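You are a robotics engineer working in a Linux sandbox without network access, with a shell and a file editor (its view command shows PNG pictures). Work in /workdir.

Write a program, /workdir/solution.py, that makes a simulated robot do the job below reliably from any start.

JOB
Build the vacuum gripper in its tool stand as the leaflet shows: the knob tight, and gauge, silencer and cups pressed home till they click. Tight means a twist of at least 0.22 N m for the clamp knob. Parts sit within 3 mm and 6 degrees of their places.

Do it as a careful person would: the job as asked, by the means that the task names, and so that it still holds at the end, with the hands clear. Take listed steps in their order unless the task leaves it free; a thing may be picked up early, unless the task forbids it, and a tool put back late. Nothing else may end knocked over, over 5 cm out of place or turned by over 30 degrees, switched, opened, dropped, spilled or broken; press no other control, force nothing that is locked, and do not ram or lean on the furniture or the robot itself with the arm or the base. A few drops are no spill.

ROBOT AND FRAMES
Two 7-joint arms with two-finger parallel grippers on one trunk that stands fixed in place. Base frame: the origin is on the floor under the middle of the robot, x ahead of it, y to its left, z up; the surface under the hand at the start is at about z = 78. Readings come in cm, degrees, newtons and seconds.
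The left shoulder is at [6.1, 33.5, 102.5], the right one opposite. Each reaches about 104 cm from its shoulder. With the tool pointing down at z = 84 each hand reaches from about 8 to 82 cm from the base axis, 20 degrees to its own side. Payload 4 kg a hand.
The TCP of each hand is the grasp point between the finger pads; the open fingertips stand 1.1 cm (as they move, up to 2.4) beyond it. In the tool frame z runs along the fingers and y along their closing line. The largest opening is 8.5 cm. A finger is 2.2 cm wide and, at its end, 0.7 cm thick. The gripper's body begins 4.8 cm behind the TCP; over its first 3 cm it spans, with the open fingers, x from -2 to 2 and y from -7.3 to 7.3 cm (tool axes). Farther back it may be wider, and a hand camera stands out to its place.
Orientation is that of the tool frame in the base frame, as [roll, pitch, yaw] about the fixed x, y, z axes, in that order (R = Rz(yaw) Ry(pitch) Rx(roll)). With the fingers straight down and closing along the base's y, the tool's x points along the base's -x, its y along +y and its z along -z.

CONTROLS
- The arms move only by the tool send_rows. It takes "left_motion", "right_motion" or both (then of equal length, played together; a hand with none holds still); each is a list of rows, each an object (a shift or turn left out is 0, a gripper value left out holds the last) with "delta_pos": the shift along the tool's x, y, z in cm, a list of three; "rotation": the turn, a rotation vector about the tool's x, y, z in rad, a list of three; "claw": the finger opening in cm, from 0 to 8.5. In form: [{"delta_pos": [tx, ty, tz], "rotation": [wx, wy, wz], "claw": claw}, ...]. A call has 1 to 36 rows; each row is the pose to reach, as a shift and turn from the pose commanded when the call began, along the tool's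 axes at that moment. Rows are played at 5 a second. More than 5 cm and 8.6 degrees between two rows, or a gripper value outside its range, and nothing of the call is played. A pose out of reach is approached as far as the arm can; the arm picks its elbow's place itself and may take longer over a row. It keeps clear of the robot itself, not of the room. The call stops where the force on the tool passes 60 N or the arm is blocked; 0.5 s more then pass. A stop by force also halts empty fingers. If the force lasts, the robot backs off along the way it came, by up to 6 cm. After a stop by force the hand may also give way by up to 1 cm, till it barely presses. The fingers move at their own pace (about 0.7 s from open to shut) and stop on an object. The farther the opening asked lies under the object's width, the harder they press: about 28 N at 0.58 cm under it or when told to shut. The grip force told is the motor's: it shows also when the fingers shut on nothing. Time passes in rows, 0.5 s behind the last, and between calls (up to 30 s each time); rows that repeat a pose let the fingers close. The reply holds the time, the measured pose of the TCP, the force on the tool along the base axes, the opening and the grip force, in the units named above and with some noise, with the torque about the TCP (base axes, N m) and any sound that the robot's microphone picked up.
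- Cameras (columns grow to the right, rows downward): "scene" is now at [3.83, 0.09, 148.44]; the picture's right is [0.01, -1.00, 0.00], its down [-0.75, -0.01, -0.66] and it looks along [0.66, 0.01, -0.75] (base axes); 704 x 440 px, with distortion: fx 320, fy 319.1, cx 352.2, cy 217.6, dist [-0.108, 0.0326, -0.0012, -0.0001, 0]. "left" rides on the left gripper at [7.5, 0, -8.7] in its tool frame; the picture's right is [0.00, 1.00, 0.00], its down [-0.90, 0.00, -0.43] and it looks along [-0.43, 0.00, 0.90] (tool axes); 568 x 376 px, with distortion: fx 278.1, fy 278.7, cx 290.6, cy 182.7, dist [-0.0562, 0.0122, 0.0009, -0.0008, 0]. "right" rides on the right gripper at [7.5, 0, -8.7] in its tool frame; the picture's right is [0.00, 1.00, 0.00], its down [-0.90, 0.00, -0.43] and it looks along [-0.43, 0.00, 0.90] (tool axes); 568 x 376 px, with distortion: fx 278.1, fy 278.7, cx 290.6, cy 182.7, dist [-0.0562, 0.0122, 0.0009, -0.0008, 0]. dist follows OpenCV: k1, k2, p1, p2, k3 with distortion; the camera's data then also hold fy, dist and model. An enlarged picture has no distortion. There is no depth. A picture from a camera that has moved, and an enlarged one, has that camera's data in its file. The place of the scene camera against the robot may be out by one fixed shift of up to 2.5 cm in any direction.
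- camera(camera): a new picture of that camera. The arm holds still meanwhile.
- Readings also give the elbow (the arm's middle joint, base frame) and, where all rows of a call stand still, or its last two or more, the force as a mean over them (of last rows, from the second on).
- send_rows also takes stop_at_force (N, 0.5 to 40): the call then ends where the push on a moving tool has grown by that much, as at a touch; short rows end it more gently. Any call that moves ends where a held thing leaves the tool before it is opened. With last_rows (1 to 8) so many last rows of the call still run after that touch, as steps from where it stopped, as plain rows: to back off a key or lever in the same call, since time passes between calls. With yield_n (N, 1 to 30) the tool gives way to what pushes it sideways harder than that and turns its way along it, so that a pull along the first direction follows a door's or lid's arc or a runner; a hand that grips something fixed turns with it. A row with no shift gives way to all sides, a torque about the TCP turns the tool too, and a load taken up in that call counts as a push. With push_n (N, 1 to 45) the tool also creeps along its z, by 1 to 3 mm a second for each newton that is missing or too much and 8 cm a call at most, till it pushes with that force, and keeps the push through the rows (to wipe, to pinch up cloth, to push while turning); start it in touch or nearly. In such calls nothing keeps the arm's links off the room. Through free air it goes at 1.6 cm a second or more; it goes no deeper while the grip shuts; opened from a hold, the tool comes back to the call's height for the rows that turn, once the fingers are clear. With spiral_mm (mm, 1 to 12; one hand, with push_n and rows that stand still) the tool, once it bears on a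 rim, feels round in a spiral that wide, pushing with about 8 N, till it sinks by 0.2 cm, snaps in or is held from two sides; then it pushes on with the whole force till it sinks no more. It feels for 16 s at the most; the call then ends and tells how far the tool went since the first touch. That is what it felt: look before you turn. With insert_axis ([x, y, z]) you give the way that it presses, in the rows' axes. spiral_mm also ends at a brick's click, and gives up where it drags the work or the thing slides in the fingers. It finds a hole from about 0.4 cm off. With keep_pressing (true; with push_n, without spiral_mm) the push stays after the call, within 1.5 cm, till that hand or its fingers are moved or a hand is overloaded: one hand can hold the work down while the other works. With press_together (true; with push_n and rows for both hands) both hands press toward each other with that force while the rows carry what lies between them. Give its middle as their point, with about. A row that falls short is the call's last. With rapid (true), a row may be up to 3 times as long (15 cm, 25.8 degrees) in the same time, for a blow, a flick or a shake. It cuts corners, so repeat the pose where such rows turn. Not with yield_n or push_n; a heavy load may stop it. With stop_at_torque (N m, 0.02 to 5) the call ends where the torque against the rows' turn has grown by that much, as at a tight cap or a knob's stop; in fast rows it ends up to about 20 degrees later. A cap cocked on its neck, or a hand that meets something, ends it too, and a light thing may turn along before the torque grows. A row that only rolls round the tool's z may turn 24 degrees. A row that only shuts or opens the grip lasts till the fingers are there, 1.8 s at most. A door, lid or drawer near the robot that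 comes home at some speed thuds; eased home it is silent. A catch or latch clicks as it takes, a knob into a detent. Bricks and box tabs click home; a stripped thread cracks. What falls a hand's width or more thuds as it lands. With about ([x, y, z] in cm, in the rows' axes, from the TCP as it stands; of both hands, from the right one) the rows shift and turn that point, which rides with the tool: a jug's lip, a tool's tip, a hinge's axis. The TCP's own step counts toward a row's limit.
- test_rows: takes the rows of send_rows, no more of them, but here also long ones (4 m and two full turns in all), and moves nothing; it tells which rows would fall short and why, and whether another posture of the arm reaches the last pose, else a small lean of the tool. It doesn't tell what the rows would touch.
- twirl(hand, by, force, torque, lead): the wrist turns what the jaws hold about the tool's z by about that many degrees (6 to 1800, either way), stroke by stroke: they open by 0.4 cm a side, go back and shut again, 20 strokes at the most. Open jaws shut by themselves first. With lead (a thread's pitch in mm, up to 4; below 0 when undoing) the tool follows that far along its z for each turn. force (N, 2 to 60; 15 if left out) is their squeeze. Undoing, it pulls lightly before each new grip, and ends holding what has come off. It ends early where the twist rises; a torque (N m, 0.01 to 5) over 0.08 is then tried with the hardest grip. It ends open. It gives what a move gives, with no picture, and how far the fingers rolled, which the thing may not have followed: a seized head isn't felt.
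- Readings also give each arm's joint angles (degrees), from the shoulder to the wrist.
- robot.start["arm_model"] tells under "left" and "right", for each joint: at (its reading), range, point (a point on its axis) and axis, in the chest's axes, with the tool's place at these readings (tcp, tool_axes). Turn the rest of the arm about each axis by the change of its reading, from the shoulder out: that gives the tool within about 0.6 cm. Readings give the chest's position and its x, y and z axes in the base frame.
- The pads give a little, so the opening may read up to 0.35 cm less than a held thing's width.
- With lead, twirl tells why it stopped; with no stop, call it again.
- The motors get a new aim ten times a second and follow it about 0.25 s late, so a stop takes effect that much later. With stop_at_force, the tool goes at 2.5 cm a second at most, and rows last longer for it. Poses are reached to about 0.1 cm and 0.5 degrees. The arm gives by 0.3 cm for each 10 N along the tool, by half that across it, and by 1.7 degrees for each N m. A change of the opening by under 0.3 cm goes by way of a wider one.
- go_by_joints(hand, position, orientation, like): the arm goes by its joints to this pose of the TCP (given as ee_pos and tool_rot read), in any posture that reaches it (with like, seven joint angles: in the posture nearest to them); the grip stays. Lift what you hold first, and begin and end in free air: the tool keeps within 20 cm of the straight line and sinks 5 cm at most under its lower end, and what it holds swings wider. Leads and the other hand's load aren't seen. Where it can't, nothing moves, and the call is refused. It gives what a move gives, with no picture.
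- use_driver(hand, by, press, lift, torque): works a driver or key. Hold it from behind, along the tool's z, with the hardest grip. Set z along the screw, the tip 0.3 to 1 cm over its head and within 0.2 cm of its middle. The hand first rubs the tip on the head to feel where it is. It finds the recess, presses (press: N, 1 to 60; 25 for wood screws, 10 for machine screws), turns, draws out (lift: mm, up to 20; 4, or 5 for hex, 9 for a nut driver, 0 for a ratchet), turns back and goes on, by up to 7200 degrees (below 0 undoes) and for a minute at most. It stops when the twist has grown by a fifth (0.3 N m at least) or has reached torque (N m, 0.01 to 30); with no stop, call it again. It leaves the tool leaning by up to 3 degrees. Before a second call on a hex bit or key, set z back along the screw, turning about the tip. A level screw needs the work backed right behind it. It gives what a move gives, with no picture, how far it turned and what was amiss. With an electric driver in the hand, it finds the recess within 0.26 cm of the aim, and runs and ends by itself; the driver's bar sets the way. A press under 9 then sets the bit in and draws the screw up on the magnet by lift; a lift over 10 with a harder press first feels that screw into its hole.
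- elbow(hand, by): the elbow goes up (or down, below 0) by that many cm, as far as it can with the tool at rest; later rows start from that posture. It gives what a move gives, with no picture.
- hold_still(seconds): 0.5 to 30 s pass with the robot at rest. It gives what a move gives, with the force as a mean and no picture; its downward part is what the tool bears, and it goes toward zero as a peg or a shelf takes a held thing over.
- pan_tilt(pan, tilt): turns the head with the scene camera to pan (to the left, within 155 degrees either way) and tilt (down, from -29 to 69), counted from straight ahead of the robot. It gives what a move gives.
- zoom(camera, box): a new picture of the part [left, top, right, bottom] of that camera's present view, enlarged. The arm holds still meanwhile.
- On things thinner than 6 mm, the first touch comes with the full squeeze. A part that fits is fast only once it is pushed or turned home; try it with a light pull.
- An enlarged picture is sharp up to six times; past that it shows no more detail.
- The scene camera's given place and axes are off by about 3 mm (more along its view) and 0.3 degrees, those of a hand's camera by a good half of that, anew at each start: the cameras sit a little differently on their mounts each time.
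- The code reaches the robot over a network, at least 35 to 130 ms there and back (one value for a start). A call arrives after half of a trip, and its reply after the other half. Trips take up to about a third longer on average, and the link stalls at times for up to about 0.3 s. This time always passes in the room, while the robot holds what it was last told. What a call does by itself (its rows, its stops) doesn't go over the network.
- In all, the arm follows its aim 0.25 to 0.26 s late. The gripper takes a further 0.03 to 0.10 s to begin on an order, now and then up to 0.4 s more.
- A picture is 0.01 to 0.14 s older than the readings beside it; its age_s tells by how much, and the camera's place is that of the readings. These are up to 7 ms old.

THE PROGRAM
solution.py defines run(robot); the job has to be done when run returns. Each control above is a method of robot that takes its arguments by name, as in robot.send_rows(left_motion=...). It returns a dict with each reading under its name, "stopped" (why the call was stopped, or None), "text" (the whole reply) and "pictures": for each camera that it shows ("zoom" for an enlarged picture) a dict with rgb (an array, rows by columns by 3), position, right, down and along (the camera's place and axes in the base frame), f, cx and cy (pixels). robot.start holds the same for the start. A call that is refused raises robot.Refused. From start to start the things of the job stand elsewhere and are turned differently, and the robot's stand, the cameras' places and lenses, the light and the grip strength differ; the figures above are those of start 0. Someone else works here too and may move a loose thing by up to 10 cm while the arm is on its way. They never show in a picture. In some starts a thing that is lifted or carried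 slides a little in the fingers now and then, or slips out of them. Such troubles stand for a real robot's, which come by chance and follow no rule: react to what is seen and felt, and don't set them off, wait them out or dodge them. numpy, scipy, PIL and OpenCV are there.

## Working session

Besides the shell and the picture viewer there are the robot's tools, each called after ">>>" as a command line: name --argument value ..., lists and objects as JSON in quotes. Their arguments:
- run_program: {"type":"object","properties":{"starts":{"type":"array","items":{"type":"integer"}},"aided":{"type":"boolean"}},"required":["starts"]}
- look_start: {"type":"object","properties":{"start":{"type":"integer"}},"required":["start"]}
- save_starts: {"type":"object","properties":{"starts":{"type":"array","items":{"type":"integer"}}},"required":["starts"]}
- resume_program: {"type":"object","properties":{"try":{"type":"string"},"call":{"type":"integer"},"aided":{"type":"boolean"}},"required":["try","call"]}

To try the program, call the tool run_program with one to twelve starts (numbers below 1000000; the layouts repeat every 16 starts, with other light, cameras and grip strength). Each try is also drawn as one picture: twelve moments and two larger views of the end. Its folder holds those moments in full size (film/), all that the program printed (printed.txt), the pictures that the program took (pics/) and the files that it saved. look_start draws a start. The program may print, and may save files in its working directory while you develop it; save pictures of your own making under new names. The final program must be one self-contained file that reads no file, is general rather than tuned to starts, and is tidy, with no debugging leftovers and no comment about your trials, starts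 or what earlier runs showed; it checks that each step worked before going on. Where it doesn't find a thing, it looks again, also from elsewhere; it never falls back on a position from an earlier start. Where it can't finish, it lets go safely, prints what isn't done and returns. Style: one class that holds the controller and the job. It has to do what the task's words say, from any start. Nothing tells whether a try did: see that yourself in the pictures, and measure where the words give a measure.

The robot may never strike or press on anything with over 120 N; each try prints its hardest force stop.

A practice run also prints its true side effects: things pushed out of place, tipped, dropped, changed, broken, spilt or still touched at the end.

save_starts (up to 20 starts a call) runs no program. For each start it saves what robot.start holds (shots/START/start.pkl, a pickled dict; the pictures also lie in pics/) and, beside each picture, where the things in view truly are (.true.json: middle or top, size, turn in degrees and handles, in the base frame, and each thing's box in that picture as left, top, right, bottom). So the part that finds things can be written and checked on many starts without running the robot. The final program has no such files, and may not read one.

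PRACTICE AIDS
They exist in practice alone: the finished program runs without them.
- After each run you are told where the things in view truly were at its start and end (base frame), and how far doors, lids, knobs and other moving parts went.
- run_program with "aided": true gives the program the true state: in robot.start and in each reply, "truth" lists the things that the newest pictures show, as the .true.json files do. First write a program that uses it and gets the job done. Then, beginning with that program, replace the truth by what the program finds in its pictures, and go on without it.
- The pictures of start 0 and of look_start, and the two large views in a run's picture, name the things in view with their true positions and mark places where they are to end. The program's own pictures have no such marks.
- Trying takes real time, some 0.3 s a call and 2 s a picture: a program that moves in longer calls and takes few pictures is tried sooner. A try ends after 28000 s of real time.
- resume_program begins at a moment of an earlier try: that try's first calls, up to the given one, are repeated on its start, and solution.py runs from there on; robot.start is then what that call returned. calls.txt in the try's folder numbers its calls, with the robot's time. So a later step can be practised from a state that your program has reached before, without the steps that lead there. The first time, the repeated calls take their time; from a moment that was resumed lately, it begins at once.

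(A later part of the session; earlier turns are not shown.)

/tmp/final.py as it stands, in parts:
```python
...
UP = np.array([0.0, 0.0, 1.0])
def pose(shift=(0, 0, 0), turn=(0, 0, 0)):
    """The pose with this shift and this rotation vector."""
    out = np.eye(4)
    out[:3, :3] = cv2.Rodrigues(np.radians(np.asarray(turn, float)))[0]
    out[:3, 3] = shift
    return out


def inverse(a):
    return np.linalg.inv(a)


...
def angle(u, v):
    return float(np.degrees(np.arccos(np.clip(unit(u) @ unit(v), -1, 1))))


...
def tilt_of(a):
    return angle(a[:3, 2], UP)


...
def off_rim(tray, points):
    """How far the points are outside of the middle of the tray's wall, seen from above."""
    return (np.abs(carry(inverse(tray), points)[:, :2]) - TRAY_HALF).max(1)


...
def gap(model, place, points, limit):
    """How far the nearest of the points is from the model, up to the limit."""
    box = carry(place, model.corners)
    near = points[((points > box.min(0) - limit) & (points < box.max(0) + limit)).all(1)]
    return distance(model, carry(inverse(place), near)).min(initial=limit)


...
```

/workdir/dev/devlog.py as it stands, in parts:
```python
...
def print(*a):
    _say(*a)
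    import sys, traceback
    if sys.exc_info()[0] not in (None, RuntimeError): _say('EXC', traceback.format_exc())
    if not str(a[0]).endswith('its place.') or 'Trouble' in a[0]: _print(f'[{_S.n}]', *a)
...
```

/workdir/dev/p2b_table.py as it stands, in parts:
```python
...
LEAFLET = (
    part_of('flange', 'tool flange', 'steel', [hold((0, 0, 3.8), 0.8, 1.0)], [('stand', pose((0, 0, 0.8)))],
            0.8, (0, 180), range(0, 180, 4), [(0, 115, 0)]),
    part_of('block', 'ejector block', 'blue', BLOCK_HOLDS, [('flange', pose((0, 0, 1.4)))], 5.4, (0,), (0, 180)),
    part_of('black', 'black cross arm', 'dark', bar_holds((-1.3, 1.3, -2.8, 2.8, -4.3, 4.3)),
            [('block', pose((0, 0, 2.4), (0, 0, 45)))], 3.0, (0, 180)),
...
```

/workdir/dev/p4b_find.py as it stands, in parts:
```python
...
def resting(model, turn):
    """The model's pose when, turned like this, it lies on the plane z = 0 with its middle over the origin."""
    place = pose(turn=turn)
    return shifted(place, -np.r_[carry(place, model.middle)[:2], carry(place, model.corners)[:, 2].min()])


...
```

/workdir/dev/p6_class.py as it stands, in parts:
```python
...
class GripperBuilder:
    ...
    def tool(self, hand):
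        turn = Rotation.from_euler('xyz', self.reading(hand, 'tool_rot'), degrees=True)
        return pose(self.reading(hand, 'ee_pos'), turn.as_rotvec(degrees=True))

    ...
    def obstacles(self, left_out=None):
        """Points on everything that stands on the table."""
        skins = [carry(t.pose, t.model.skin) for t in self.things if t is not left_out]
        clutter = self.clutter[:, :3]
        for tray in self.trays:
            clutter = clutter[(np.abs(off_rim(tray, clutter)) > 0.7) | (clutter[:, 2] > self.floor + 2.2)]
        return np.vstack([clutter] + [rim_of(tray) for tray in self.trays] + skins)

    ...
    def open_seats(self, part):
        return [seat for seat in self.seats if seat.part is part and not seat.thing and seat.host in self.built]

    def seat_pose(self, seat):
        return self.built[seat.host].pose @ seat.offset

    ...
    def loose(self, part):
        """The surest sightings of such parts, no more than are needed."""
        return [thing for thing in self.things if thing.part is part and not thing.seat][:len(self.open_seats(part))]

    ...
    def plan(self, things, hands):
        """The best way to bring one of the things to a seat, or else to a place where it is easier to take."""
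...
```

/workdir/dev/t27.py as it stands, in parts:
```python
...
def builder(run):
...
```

```bash
cd /workdir/dev; cat > t32.py <<'E'
"""offline planner for tipped parts"""
from t27 import *
import copy
def one(a):
    run,kinds=a; b=builder(run); rng=np.random.default_rng(1); out=[]
    for p in LEAFLET:
        if p.kind in kinds:
            for turn in p.rests[1:]:
                res=[]
                for k in range(4):
                    th=b.loose(p)[0]; keep=th.pose; P=b.obstacles(th)
                    while True:
                        at=np.r_[rng.uniform(45,78),rng.uniform(-40,35),b.floor]; at[2]+=0.4*any(off_rim(y,at[None])[0]<0 for y in b.trays)
                        th.pose=pose(at,(0,0,rng.uniform(0,360)))@resting(p.model,turn)
                        if gap(p.model,th.pose,P,1)>0.1 and np.linalg.norm(at-b.built['stand'].pose[:3,3])>9: break
                    s=f'({at[0]:.0f},{at[1]:.0f})'; t0=time.time()
                    for n in range(4):
                        try: o=b.plan([th],b.hands)
                        except RuntimeError: s+=' FAIL'; break
                        s+=f" {o.cost:.0f}/{angle(o.take.tool[:3,2],-UP):.0f}/{angle((o.goal.pose@inverse(o.take.grip))[:3,2],-UP):.0f}"
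                        if o.goal.seat: break
                        th.pose=o.goal.pose; th.moves+=1; s+=f't{tilt_of(th.pose):.0f}'
                    res.append(s+f' {time.time()-t0:.0f}s'); th.pose=keep; th.moves=0
                print(p.kind,turn,*res,sep=' | ',flush=True)
        for seat in b.open_seats(p):
            th=b.loose(p)[0]; th.pose=b.seat_pose(seat); th.seat=seat; seat.thing=th; b.built[p.kind]=th
from multiprocessing import Pool
K=sys.argv[1].split('/')
with Pool(2) as P: P.map(one,[('020_start132',k.split(',')) for k in K])
E
timeout 570 python3 t32.py flange,knob,gauge,silencer/cup,sleeve
```

```text
sleeve | (0, 90, 0) | (62,31) 34/35/55 2s | (46,17) 41/38/55 4s | (56,19) 52/42/50 3s | (60,-30) 42/38/55 3s
flange | (0, 115, 0) | (46,17) 45/20/5t90 41/38/55 3s | (56,19) 98/15/10t90 35/52/40 3s | (52,-20) 51/25/16t90 36/47/45 4s | (77,14) 94/21/18t90 37/45/55 3s
cup | (0, 80, 0) | (52,-20) 35/47/35 2s | (54,-4) 60/37/55 5s | (62,-31) 30/33/50 2s | (46,-0) 29/33/50 2s
knob | (0, 90, 0) | (46,-0) 52/42/50t0 3/0/0 4s | (47,8) 49/40/50t0 3/0/0 2s | (50,21) 50/50/40t0 3/0/0 2s | (71,-26) 52/47/45t0 3/0/0 2s
knob | (0, 180, 0) | (73,26) 73/45/47t90 65/45/45t0 3/0/0 3s | (69,23) 64/40/50t90 66/52/40t0 3/0/0 2s | (52,8) 116/40/50t90 65/47/45t0 3/0/0 5s | (46,11) 64/45/45t90 65/45/45t0 3/0/0 4s
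gauge | (0, 65, 0) | (72,26) 20/35/30 1s | (72,-35) 34/23/45 1s | (50,-12) 22/45/20 1s | (45,-20) 29/25/40 1s
cup | (0, 180, 0) | (47,8) 64/40/50t90 31/45/45 5s | (50,21) 67/50/40t90 30/35/55 3s | (71,-26) 67/40/50t90 31/45/45 8s | (51,-34) 110/45/45t90 30/45/45 6s
gauge | (0, 83, 0) | (48,7) 34/54/30 1s | (47,-21) 34/54/30 1s | (68,-30) 85/40/45 5s | (59,10) 42/45/40 1s
gauge | (0, 180, 0) | (64,23) 65/45/45t90 32/52/40 1s | (49,-25) 65/50/40t90 42/45/45 5s | (55,-17) 66/45/45t90 48/47/45 2s | (61,-24) FAIL 5s
silencer | (0, 90, 0) | (62,19) 51/35/55t0 9/5/5 6s | (77,-10) FAIL 2s | (51,-11) 42/45/45 3s | (73,-11) FAIL 1s
```

```bash
cd /workdir; ls dev; wc -l dev/p*.py
```

```text
BATCH of 12 FAILED (10x 'simulator could not run', 1 oom): all run at once in this sandbox -> use <=4-5 starts per call; keep compute gaps short. starts used: 112,114-116,118-120,122-125,127 (124 built)
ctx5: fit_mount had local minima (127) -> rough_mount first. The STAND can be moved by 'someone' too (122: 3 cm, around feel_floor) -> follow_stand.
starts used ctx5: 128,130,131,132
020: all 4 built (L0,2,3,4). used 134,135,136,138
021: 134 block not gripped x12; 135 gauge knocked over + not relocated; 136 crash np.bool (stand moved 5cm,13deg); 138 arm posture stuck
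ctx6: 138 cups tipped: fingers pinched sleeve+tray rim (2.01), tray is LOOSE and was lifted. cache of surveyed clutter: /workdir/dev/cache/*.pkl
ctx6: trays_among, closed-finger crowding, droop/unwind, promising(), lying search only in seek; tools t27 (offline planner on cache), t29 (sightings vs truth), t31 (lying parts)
base0.py
cache
devlog.py
e1.py
e10.py
e2.py
e3.py
e4.py
e5.py
e6.py
e7.py
e8.py
e9.py
ed.py
ex.py
lv.py
lying.pkl
mk.sh
mkst.py
old
p0_head.py
p1_shapes.py
p2_parts.py
p2b_table.py
p3_fit.py
p4_stereo.py
p4b_find.py
p5_arm.py
p6_class.py
rep.sh
stop_after_survey.py
stop_at_trouble.py
t1.py
t10.py
t11.py
t12.py
t13.py
t14.py
t15.py
t16.py
t17.py
t18.py
t19.py
t2.py
t20.py
t21.py
t22.py
t23.py
t24.py
t25.py
t26.py
t27.py
t28.py
t29.py
t3.py
t30.py
t31.py
t32.py
t4.py
t5.py
t6.py
t7.py
t8.py
t9.py
util.py
   85 dev/p0_head.py
  132 dev/p1_shapes.py
   84 dev/p2_parts.py
   57 dev/p2b_table.py
  149 dev/p3_fit.py
   93 dev/p4_stereo.py
  240 dev/p4b_find.py
  122 dev/p5_arm.py
  772 dev/p6_class.py
 1734 total
```

```bash
cd /workdir/dev; cat p6_class.py | head -420
```

```text
# ------------------------------------------------------------------------------------- the job

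LEVEL_SLACK = (0.1, 0.1, 0.002, 0.01, 0.01, 1)  # how far a built part may be off its last measured pose
TALL = 12  # what stands higher above the table than this is no part of the job
SURE, FAINT = 1.0, 0.68  # a sighting's score above which it is seldom false, and below which it is seldom true
# Where the table is looked over; for a further search also with what turn of the hand and least score.
MIDDLE = (54, 0, 0)
STATIONS = ((46, 30), (72, 30), (72, 0), (46, 0), (46, -30), (72, -30))
LOOKOUTS = ([(x, y, 50, 0.85) for x, y in STATIONS]
            + [(x, y, 110, 0.72) for y in (44, 15, -15, -44) for x in (34, 56, 76)])


class GripperBuilder:
    """Drives the two arms through the job. A step that does not work out raises RuntimeError."""

    def __init__(self, robot):
        self.robot = robot
        self.state = robot.start
        self.hands = []
        for name in SIDE:
            shoulder = np.add(self.state['chest position'], self.state['arm_model'][name]['point'][1])
            hand = Bag(name=name, shoulder=shoulder, mount=MOUNT, balance=None, parked=False, samples=1,
                       width=8.5, load=None)
            hand.aim = self.tool(hand)
            self.hands.append(hand)
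        self.floor = 78.0
        self.things = []
        self.built = {}
        self.seats = [Bag(part=part, host=host, offset=offset, thing=None)
                      for part in LEAFLET for host, offset in part.seats]
        self.clutter = np.zeros((0, 6))  # raised points of no known thing, each with the line that it was seen along
        self.trays = []
        self.overviews = {}
        self.lookouts = list(LOOKOUTS)
        self.losses = []
        self.mirages = []
        self.failed_poses = []
        self.trail = [np.array(STATIONS[0])]
        self.heard = ''

    # ---- readings and moves

    def ask(self, control, **arguments):
        try:
            reply = getattr(self.robot, control)(**arguments)
        except self.robot.Refused as refusal:
            raise RuntimeError(f'{control} was refused: {refusal}') from None
        self.heard += str(reply.get('heard', ''))
        if 'left_ee_pos' in reply:
            self.state = reply
        return reply

    def reading(self, hand, name):
        return np.array(self.state[f'{hand.name}_{name}'], float)

    def tool(self, hand):
        turn = Rotation.from_euler('xyz', self.reading(hand, 'tool_rot'), degrees=True)
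        return pose(self.reading(hand, 'ee_pos'), turn.as_rotvec(degrees=True))

    def resync(self, hand):
        """Estimates the commanded pose from the measured one and from how far the arm gives."""
        tool = self.tool(hand)
        force = self.reading(hand, 'contact_force') @ tool[:3, :3]
        give = -force * [0.015, 0.015, 0.038] if np.linalg.norm(force) > 3 else np.zeros(3)
        hand.aim, hand.samples = tool @ pose(give), 0

    def play(self, hand, poses, width=None, **options):
        """Sends the poses as rows. Gives the reason if the call was stopped."""
        poses, stopped = list(poses), None
        while poses and not stopped:
            rows = rows_of(hand.aim, poses[:36])
            count = next((i for i, r in enumerate(rows) if np.linalg.norm(r['rotation']) > 2.9), len(rows))
            if width is not None:
                hand.width = rows[0]['claw'] = float(np.clip(width, 0, 8.5))
            stopped = self.ask('send_rows', **{f'{hand.name}_motion': rows[:count]}, **options)['stopped']
            hand.aim, poses = poses[count - 1], poses[count:]
            error = inverse(hand.aim) @ self.tool(hand)
            astray = np.linalg.norm(error[:3, 3]) > 0.5 or np.linalg.norm(turn_of(error)) > 1.5
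            if stopped or astray or 'push_n' in options:
                self.resync(hand)
            elif np.linalg.norm(self.reading(hand, 'contact_force')) < 3:
                hand.samples = min(hand.samples + 1, 6)
                hand.aim = hand.aim @ pose(error[:3, 3] / hand.samples, turn_of(error) / hand.samples)
            if hand.load and not hand.width and self.reading(hand, 'width') < hand.load.hold.width / 2:
                thing, hand.load = hand.load.thing, None
                self.forget(thing)
                self.trail.append(self.tool(hand)[:2, 3])
                raise RuntimeError(f'the {thing.part.name} slipped out of the fingers')
        return stopped

    def move(self, hand, goal, step=4.5, width=None, **options):
        return self.play(hand, between(hand.aim, goal, step) + [goal], width, **options)

    def set_fingers(self, hand, width):
        self.play(hand, [hand.aim], width)

    def can_follow(self, hand, poses):
        """Asks the robot whether the arm can pass through these poses."""
        picks = np.unique(np.linspace(0, len(poses) - 1, min(len(poses), 30)).round().astype(int))
        reply = self.ask('test_rows', **{f'{hand.name}_motion': rows_of(hand.aim, [poses[i] for i in picks])})
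        return 'fall short' not in reply['text']

    def go_by_joints(self, hand, goal):
        """Brings the arm through free air to the goal, in its plain posture with the elbow up."""
        arm, azimuth = posture(hand, goal), bearing(hand, goal[:3, 3])
        self.ask('go_by_joints', hand=hand.name, position=goal[:3, 3].tolist(),
                 orientation=Rotation.from_matrix(goal[:3, :3]).as_euler('xyz', degrees=True).tolist(),
                 like=[float(a) for a in (-SIDE[hand.name] * azimuth, 20, 0, 80, 0, arm.bend, arm.roll)])
        self.resync(hand)

    # ---- travel

    def obstacles(self, left_out=None):
        """Points on everything that stands on the table."""
        skins = [carry(t.pose, t.model.skin) for t in self.things if t is not left_out]
        clutter = self.clutter[:, :3]
        for tray in self.trays:
            clutter = clutter[(np.abs(off_rim(tray, clutter)) > 0.7) | (clutter[:, 2] > self.floor + 2.2)]
        return np.vstack([clutter] + [rim_of(tray) for tray in self.trays] + skins)

    def room(self, hand, tool, width, points, limit):
        """How far the hand and its load are from the points and from things of usual height, up to the limit."""
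        bodies = [(hand_model(round(width, 1)), tool)]
        if hand.load:
            bodies.append((hand.load.thing.model, tool @ hand.load.grip))
        return min(min(gap(model, place, points, limit), carry(place, model.corners)[:, 2].min() - self.floor - 3.6)
                   for model, place in bodies)

    def route(self, hand, goal, height, pull):
        """Up to the height, back by pull, across with the turn that keeps the last joint in its range,
        and down to the goal. Gives the rising, the level and the sinking poses."""
        tops = [shifted(p, (0, 0, height - p[2, 3])) for p in (hand.aim, goal)]
        a, d = [within_reach(hand, p) for p in tops]
        b, c = [within_reach(hand, shifted(p, (-np.clip(p[0, 3] - 45, 0, pull), 0, 0))) for p in tops]
        rolls = np.r_[self.reading(hand, 'joint angles')[6], posture(hand, [b] + between(b, c) + [goal]).roll]
        laps = SIDE[hand.name] * round(np.unwrap(rolls, period=360)[-1] / 360)
        across = [within_reach(hand, p) for p in between(b, c, 4.2, laps)]
        level = [p for u, v in zip([b] + across, across) for p in between(u, v, 4.9)]
        return between(hand.aim, a, 3), between(a, b) + level + between(c, d), between(d, goal, 3)

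    def travel(self, hand, goal, width=None):
        """Goes to the goal, with the other hand out of the way."""
        for other in self.hands:
            if other is not hand:
                self.park(other)
        hand.parked = False
        self.follow(hand, goal, width)

    def way_to(self, hand, goal, width):
        """The lowest way to the goal that leaves room all round; None if the arm cannot follow it."""
        points, ways, wanted = self.obstacles(hand.load and hand.load.thing), [], 1.4
        opening = max(float(self.reading(hand, 'width')), width or 0)
        for rise, pull in ((0, 0), (2, 0), (4, 0), (7, 0), (4, 14), (8, 14), (12, 0), (12, 20), (18, 25)):
            up, level, down = self.route(hand, goal, max(hand.aim[2, 3], goal[2, 3]) + rise, pull)
            probes = [p for a, b in zip(up[-1:] + level, level) for p in between(a, b, 2.3)]
            room = min(self.room(hand, p, opening, points, wanted) for p in probes)
            ways.append((room - 0.03 * len(ways), up + level + down + [goal]))
            if room >= wanted:
                break
        poses = max(ways, key=lambda way: way[0])[1]
        return poses if self.can_follow(hand, poses) else None

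    def follow(self, hand, goal, width):
        """Goes to the goal. The arm's posture is put right first if it is odd, or if it bars the way."""
        if abs((self.reading(hand, 'elbow') - hand.shoulder) @ posture(hand, hand.aim).normal) > 7:
            self.ask('elbow', hand=hand.name, by=25)
        joints = self.reading(hand, 'joint angles')
        poses = joints[5] > 0 and abs(joints[4]) < 100 and self.way_to(hand, goal, width)
        if not poses:
            self.unwind(hand)
            poses = self.way_to(hand, goal, width)
        if not poses or self.play(hand, poses, width) or np.linalg.norm(self.tool(hand)[:3, 3] - goal[:3, 3]) > 0.6:
            self.failed_poses.append(goal)
            raise RuntimeError(f'the {hand.name} hand did not get to {goal[:3, 3].round()}')

    def unwind(self, hand):
        """Raises the hand, draws it back from the far side of the table, and gives the arm its plain posture."""
        x, y, z = hand.aim[:3, 3]
        self.move(hand, within_reach(hand, shifted(hand.aim, ramp(self.floor + 15 - z) * UP)), 3)
        self.move(hand, within_reach(hand, shifted(hand.aim, (min(55 - x, 0), 0, ramp(self.floor + 24 - hand.aim[2, 3])))))
        self.go_by_joints(hand, hand_pose((44, 30 * SIDE[hand.name], self.floor + 26), 160 * SIDE[hand.name]))

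    def park(self, hand):
        """Takes the hand to its own side, out of the other one's way."""
        if not hand.parked:
            side = SIDE[hand.name]
            yaw = side * np.clip(205 - self.reading(hand, 'joint angles')[6], 70, 340)
            self.follow(hand, hand_pose((38, 47 * side, self.floor + 23), yaw), None)
            hand.parked = True

    # ---- looking

    def look(self, hand, at=None, radius=None):
        """An enlarged picture by the hand's camera: of a ball around a point, or of all above the fingers."""
        camera = self.robot.start['pictures'][hand.name]
        size, tool = np.array(camera['rgb'].shape[1::-1]), self.tool(hand)
        middle, half = size * [0.5, 0.4], size * 0.4
        if at is not None:
            local = carry(inverse(tool @ hand.mount), at)
            half = size / 2 * np.clip(2 * camera['f'] * radius / local[2] / size[1], 1 / 6, 1)
            middle = np.clip([camera['cx'], camera['cy']] + camera['f'] * local[:2] / local[2], half, size - half)
        reply = self.ask('zoom', camera=hand.name, box=np.r_[middle - half, middle + half].tolist())
        view = view_of(reply['pictures']['zoom'])
        if hand.balance is None and at is None:
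            table = np.median(view.image[:view.size[1] // 2].reshape(-1, 3), 0)
            hand.balance = np.float32(TABLE_COLOUR * table[1] / table)
        tool[:3, :3] = view.pose[:3, :3] @ MOUNT[:3, :3].T
        view.tool, view.pose, view.balance = tool, tool @ hand.mount, hand.balance
        view.blockers = [(hand_model(round(float(self.reading(hand, 'width')), 1), False), tool)]
        return view

    def blockers(self, thing):
        """The other things near enough to hide some of this one."""
        return [(t.model, t.pose) for t in self.things if t is not thing
                and np.linalg.norm(t.pose[:3, 3] - thing.pose[:3, 3]) < t.model.radius + thing.model.radius + 5]

    def scan(self, x, y, turn=0):
        """Three pictures of the table around a point, from high up, and the relief that they show."""
        hand = self.nearer_hand((x, y))
        side, x, y = SIDE[hand.name], np.clip(x, 44, 78), np.clip(y, -44, 44)
        azimuth, turn = bearing(hand, (x, y)), min(turn, 250 - 2.5 * x)
        station, views = pose((x, y, self.floor), (0, 0, side * (ramp(side * azimuth + 20) + turn))), []
        for at in ((-16, 5 * side, 33), (-16, -5 * side, 33), (-11, 0, 33)):
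            goal = within_reach(hand, station @ hand_pose(at, 0, (0, -12, 0)))
            self.move(hand, goal) if views else self.travel(hand, goal, 8.5)
            views.insert(0, self.look(hand))
            views[0].free = free_pixels(views[0])
        points = relief(views[0], views[1:], self.floor)
        self.overviews[round(x / 10), round(y / 10)] = Bag(**{**vars(views[0]), 'slopes': None, 'tints': None})
        station = Bag(at=np.array([x, y]), views=views, points=points[points[:, 2] > self.floor + 0.7])
        stale = in_core(station, self.clutter) & (self.clutter[:, 2] < self.floor + 7)
        rays = unit(station.points - views[0].pose[:3, 3])
        self.clutter = np.vstack([self.clutter[~stale], np.c_[station.points, rays]])
        self.trays = station.trays = trays_among(self.clutter[:, :3], self.floor)
        return station

    def digest(self, station, parts, least=0.95, rise=0, lying=None):
        """Brings the map up to date with a scan, seeking these parts at about so high above the table, and one
        kind also on its side. Near a place where such a part was lost, less than the least score will do."""
        def overlap(a, b):
            inner = carry(a.pose, a.model.middle + 0.7 * (a.model.skin - a.model.middle))
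            return np.mean(distance(b.model, carry(inverse(b.pose), inner)) < 0) > 0.15

        known = [t for t in self.things if t.seat or t.fast or not in_core(station, t.pose[:3, 3])
                 or agreement(t.model, t.pose, station.views, self.blockers(t), 0.1) > 0.45]
        chart = chart_of(station, self.floor, rise)
        fresh = [thing for part in parts for thing in sightings(chart, part, FAINT, part is lying)]
        for thing in fresh:
            thing.score -= self.doubt(thing) + 0.25 * (rise > 0)
        self.things = []
        for thing in sorted(known + fresh, key=lambda t: -t.score - 9 * t.fast):
            if any(thing is t for t in fresh):
                alike = [(t.model, t.pose) for t in self.things if t.part.colour == thing.part.colour and t.part.seats]
                likely = any(part is thing.part and np.linalg.norm(at - thing.pose[:2, 3]) < 15 for part, at in self.losses)
                if (thing.score < (FAINT if likely else least)
                        or colour_share(thing.model, thing.pose, station.views, thing.model.coats, alike, 5) < 0.2):
                    continue
            if thing.seat or not any(overlap(thing, t) or overlap(t, thing) for t in self.things):
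                self.things.append(thing)
                self.unclutter(thing)

    def dismiss(self, thing):
        """Takes a sighting that was not borne out off the map, and doubts its like from then on."""
        self.mirages.append((thing.part, carry(thing.pose, thing.model.middle)))
        self.forget(thing)

    def doubt(self, thing):
        """Grows with each close look that has shown no such part at this place."""
        middle = carry(thing.pose, thing.model.middle)
        return 0.25 * sum(part is thing.part and np.linalg.norm(at - middle) < 2 for part, at in self.mirages)

    def unclutter(self, thing):
        """Drops the points that show this thing, also those whose depth was misjudged."""
        back = inverse(thing.pose)
        points, rays = carry(back, self.clutter[:, :3]), self.clutter[:, 3:] @ back[:3, :3].T
        near = np.linalg.norm(points - thing.model.middle, axis=1) < thing.model.radius + 3
        near[near] = np.any([distance(thing.model, points[near] + along * rays[near]) < 0.4
                             for along in np.arange(-2.5, 2.6, 0.5)], 0)
        self.clutter = self.clutter[~near]

    def forget(self, thing):
        self.things = [t for t in self.things if t is not thing]

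    def nearer_hand(self, at):
        """The free hand for a job at this point; one that is already out is preferred."""
        free = [hand for hand in self.hands if not hand.load]
        return min(free, key=lambda hand: np.linalg.norm(hand.shoulder[:2] - at[:2]) + 8 * hand.parked)

    def survey(self):
        """Finds the stand, gauges the cameras on it, and maps the parts."""
        for hand in self.hands:
            self.go_by_joints(hand, hand_pose((38, 47 * SIDE[hand.name], self.floor + 26), 70 * SIDE[hand.name]))
            hand.parked = True
        x, y, turn = MIDDLE
        for lookout in LOOKOUTS:
            self.digest(self.scan(x, y, turn), [STAND], 0.8)
            x, y, turn, _ = lookout
            if self.things:
                stand = self.things[0]
                if self.calibrate(stand):
                    break
                self.dismiss(stand)
                x, y = stand.pose[:2, 3]
        else:
            raise RuntimeError('the tool stand was not found')
        stand.seat, stand.score = True, np.inf
        self.things, self.built, self.overviews, self.clutter = [stand], {'stand': stand}, {}, self.clutter[:0]
        for x, y in STATIONS:
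            self.digest(self.scan(x, y), LEAFLET)

    def calibrate(self, stand):
        """Measures the stand and each camera's mount by views from all round, and the stand's height by touch.
        Tells whether all the views show the stand as it should be."""
        hands = sorted(self.hands, key=lambda h: np.linalg.norm(h.shoulder - stand.pose[:3, 3]))
        for hand in hands:
            views = self.views_round(hand, stand)
            for rise in (1.0, 0.002) if hand is hands[0] else (0.002,):
                place, mount = fit_mount(stand.model, upright(stand.pose, self.floor), views, rise)
                match, reversed_match = [agreement(stand.model, place @ spin(a), views) for a in STAND.facings]
                if match < max(0.72, reversed_match):
                    return False
                stand.pose, hand.mount = place, mount
                if rise == 1.0:
                    self.feel_floor(hand, stand)
        return True

    def views_round(self, hand, stand):
        top, points, views = carry(stand.pose, (0, 0, 1.6)), self.obstacles(), []
        for turn, pitch, away in ((30, -15, 28), (70, 0, 19), (160, 0, 19), (250, 0, 19), (250, 15, 30)):
            tool = hand_pose((0, 0, 0), bearing(hand, top) + SIDE[hand.name] * turn) @ pose(turn=(0, pitch, 0))
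            goals = [within_reach(hand, shifted(tool, top - carry(tool @ MOUNT, (0, 0, away + more))), top)
                     for more in (0, 4, 8, 12)]
            self.travel(hand, max(goals, key=lambda goal: self.room(hand, goal, 8.5, points, 2.5)))
            views.append(self.look(hand, top, 8.5))
        return views

    def feel_floor(self, hand, stand):
        spot = min(carry(stand.pose, [(-5.5, 0.5, 1.6), (5.5, 0.5, 1.6)]), key=lambda p: np.linalg.norm(p - hand.shoulder))
        tool = within_reach(hand, hand_pose(spot + 10 * UP, hand_terms(hand.aim)[3]), spot)
        self.travel(hand, tool, 0)
        tips = corners((-1.12, 1.12), (-0.7, 0.7), (fingertip(0),))
        drop = carry(tool, tips)[:, 2].min() - spot[2]
        if self.move(hand, shifted(tool, -(drop + 0.8) * UP), 0.4, stop_at_force=4):
            self.move(hand, shifted(hand.aim, -0.15 * UP))
            felt = carry(self.tool(hand), tips)[:, 2].min() - 1.6
        else:
            felt = np.inf
        self.floor = felt if abs(felt - stand.pose[2, 3]) < 0.5 else stand.pose[2, 3]
        self.move(hand, tool)

    def search(self, part):
        """Goes on looking the table over, from other sides and farther out, till such a part is found."""
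        while not self.loose(part):
            if not self.lookouts:
                raise RuntimeError(f'no {part.name} was found')
            x, y, turn, least = self.lookouts.pop(0)
            self.seek(part, self.scan(x, y, turn), least)

    def seek(self, part, station, least=0.95):
        """Takes in a scan. A part that is still missing is also sought on top of the stand and the work."""
        at_work = np.abs(station.at - self.built['stand'].pose[:2, 3]).max() < 20
        if at_work:
            self.follow_stand(station)
        self.digest(station, self.wanted(), least, 0, part)
        for rise in (1.4, 4.4, 5.8):
            if at_work and self.missing(part):
                self.digest(station, [part], least - 0.15, rise, part)

    def follow_stand(self, station):
        """If the scan shows that the stand has been moved, moves it on the map with all that is built on it."""
        stand, work = self.built['stand'], [thing for thing in self.things if thing.seat]
        before = agreement(stand.model, stand.pose, station.views, self.blockers(stand), 0.05)
        for seen in sightings(chart_of(station, self.floor), STAND, 0.7) if before < 0.6 else ():
            change = upright(seen.pose, self.floor) @ inverse(stand.pose)
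            blockers = [(thing.model, change @ thing.pose) for thing in work if thing is not stand]
            place, match = fit(stand.model, change @ stand.pose, station.views, LEVEL_SLACK, blockers)
            if match > max(before + 0.15, 0.6):
                change = upright(place, self.floor) @ inverse(stand.pose)
                for thing in work:
                    thing.pose = change @ thing.pose
                print('The tool stand has been moved.')
                break
        for thing in work:
            self.unclutter(thing)

    def measure(self, hand, thing):
        """Measures the thing, and the seats that it is close to, in two close views. Tells whether it is there."""
        at, radius = carry(thing.pose, thing.model.middle), max(thing.model.radius + 1.2, 3.8)
        views, points = [self.look(hand, at, radius)], self.obstacles()
        sides = [within_reach(hand, hand.aim @ pose((0, side, -1)), at) for side in (-5, 5)]
        self.move(hand, max(sides, key=lambda tool: self.room(hand, tool, hand.width, points, 2.5)))
        views.append(self.look(hand, at, radius))
        blockers = self.blockers(thing)
        place, match = locate(thing.part, thing.pose, views, blockers)
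        if match < 0.55 or colour_share(thing.model, place, views, thing.model.coats, blockers) < 0.12:
            return False
        thing.pose, thing.score = place, max(thing.score, 1.3)
        self.unclutter(thing)
        for seat in self.open_seats(thing.part):
            if np.linalg.norm(self.seat_pose(seat)[:2, 3] - place[:2, 3]) < 1:
                self.measure_host(seat, views)
        return True

    def measure_host(self, seat, views):
        """Measures the part that bears the seat. Tells whether it, or else the stand, is seen where it was."""
        host, stand = self.built[seat.host], self.built['stand']
        place, match = fit(host.model, host.pose, views, LEVEL_SLACK, self.blockers(host), 0.25)
        if match > 0.5:
            host.pose = upright(place, host.pose[2, 3])
        return match > 0.5 or agreement(stand.model, stand.pose, views, self.blockers(stand), 0.12) > 0.5

    def measure_grip(self, hand, view):
        """Measures how the held part sits in the fingers. It can only have slid along the pads."""
        load = hand.load
        model, held = load.thing.model, view.tool @ load.grip
        pitch = 3 if model.radius > 4 else 0.02
        place, match = fit(model, held, [view], (0.05, 0.03, 0.03, 0.2, pitch, 3), (), 0.2, view.tool)
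        if match < 0.85:
            slid = [fit(model, held, [view], (0.3, 0.03, 0.8, 0.2, tip, 3), (), 0.7, view.tool) for tip in (pitch, 15)]
            if max(match, slid[0][1], slid[1][1]) < 0.6:
```

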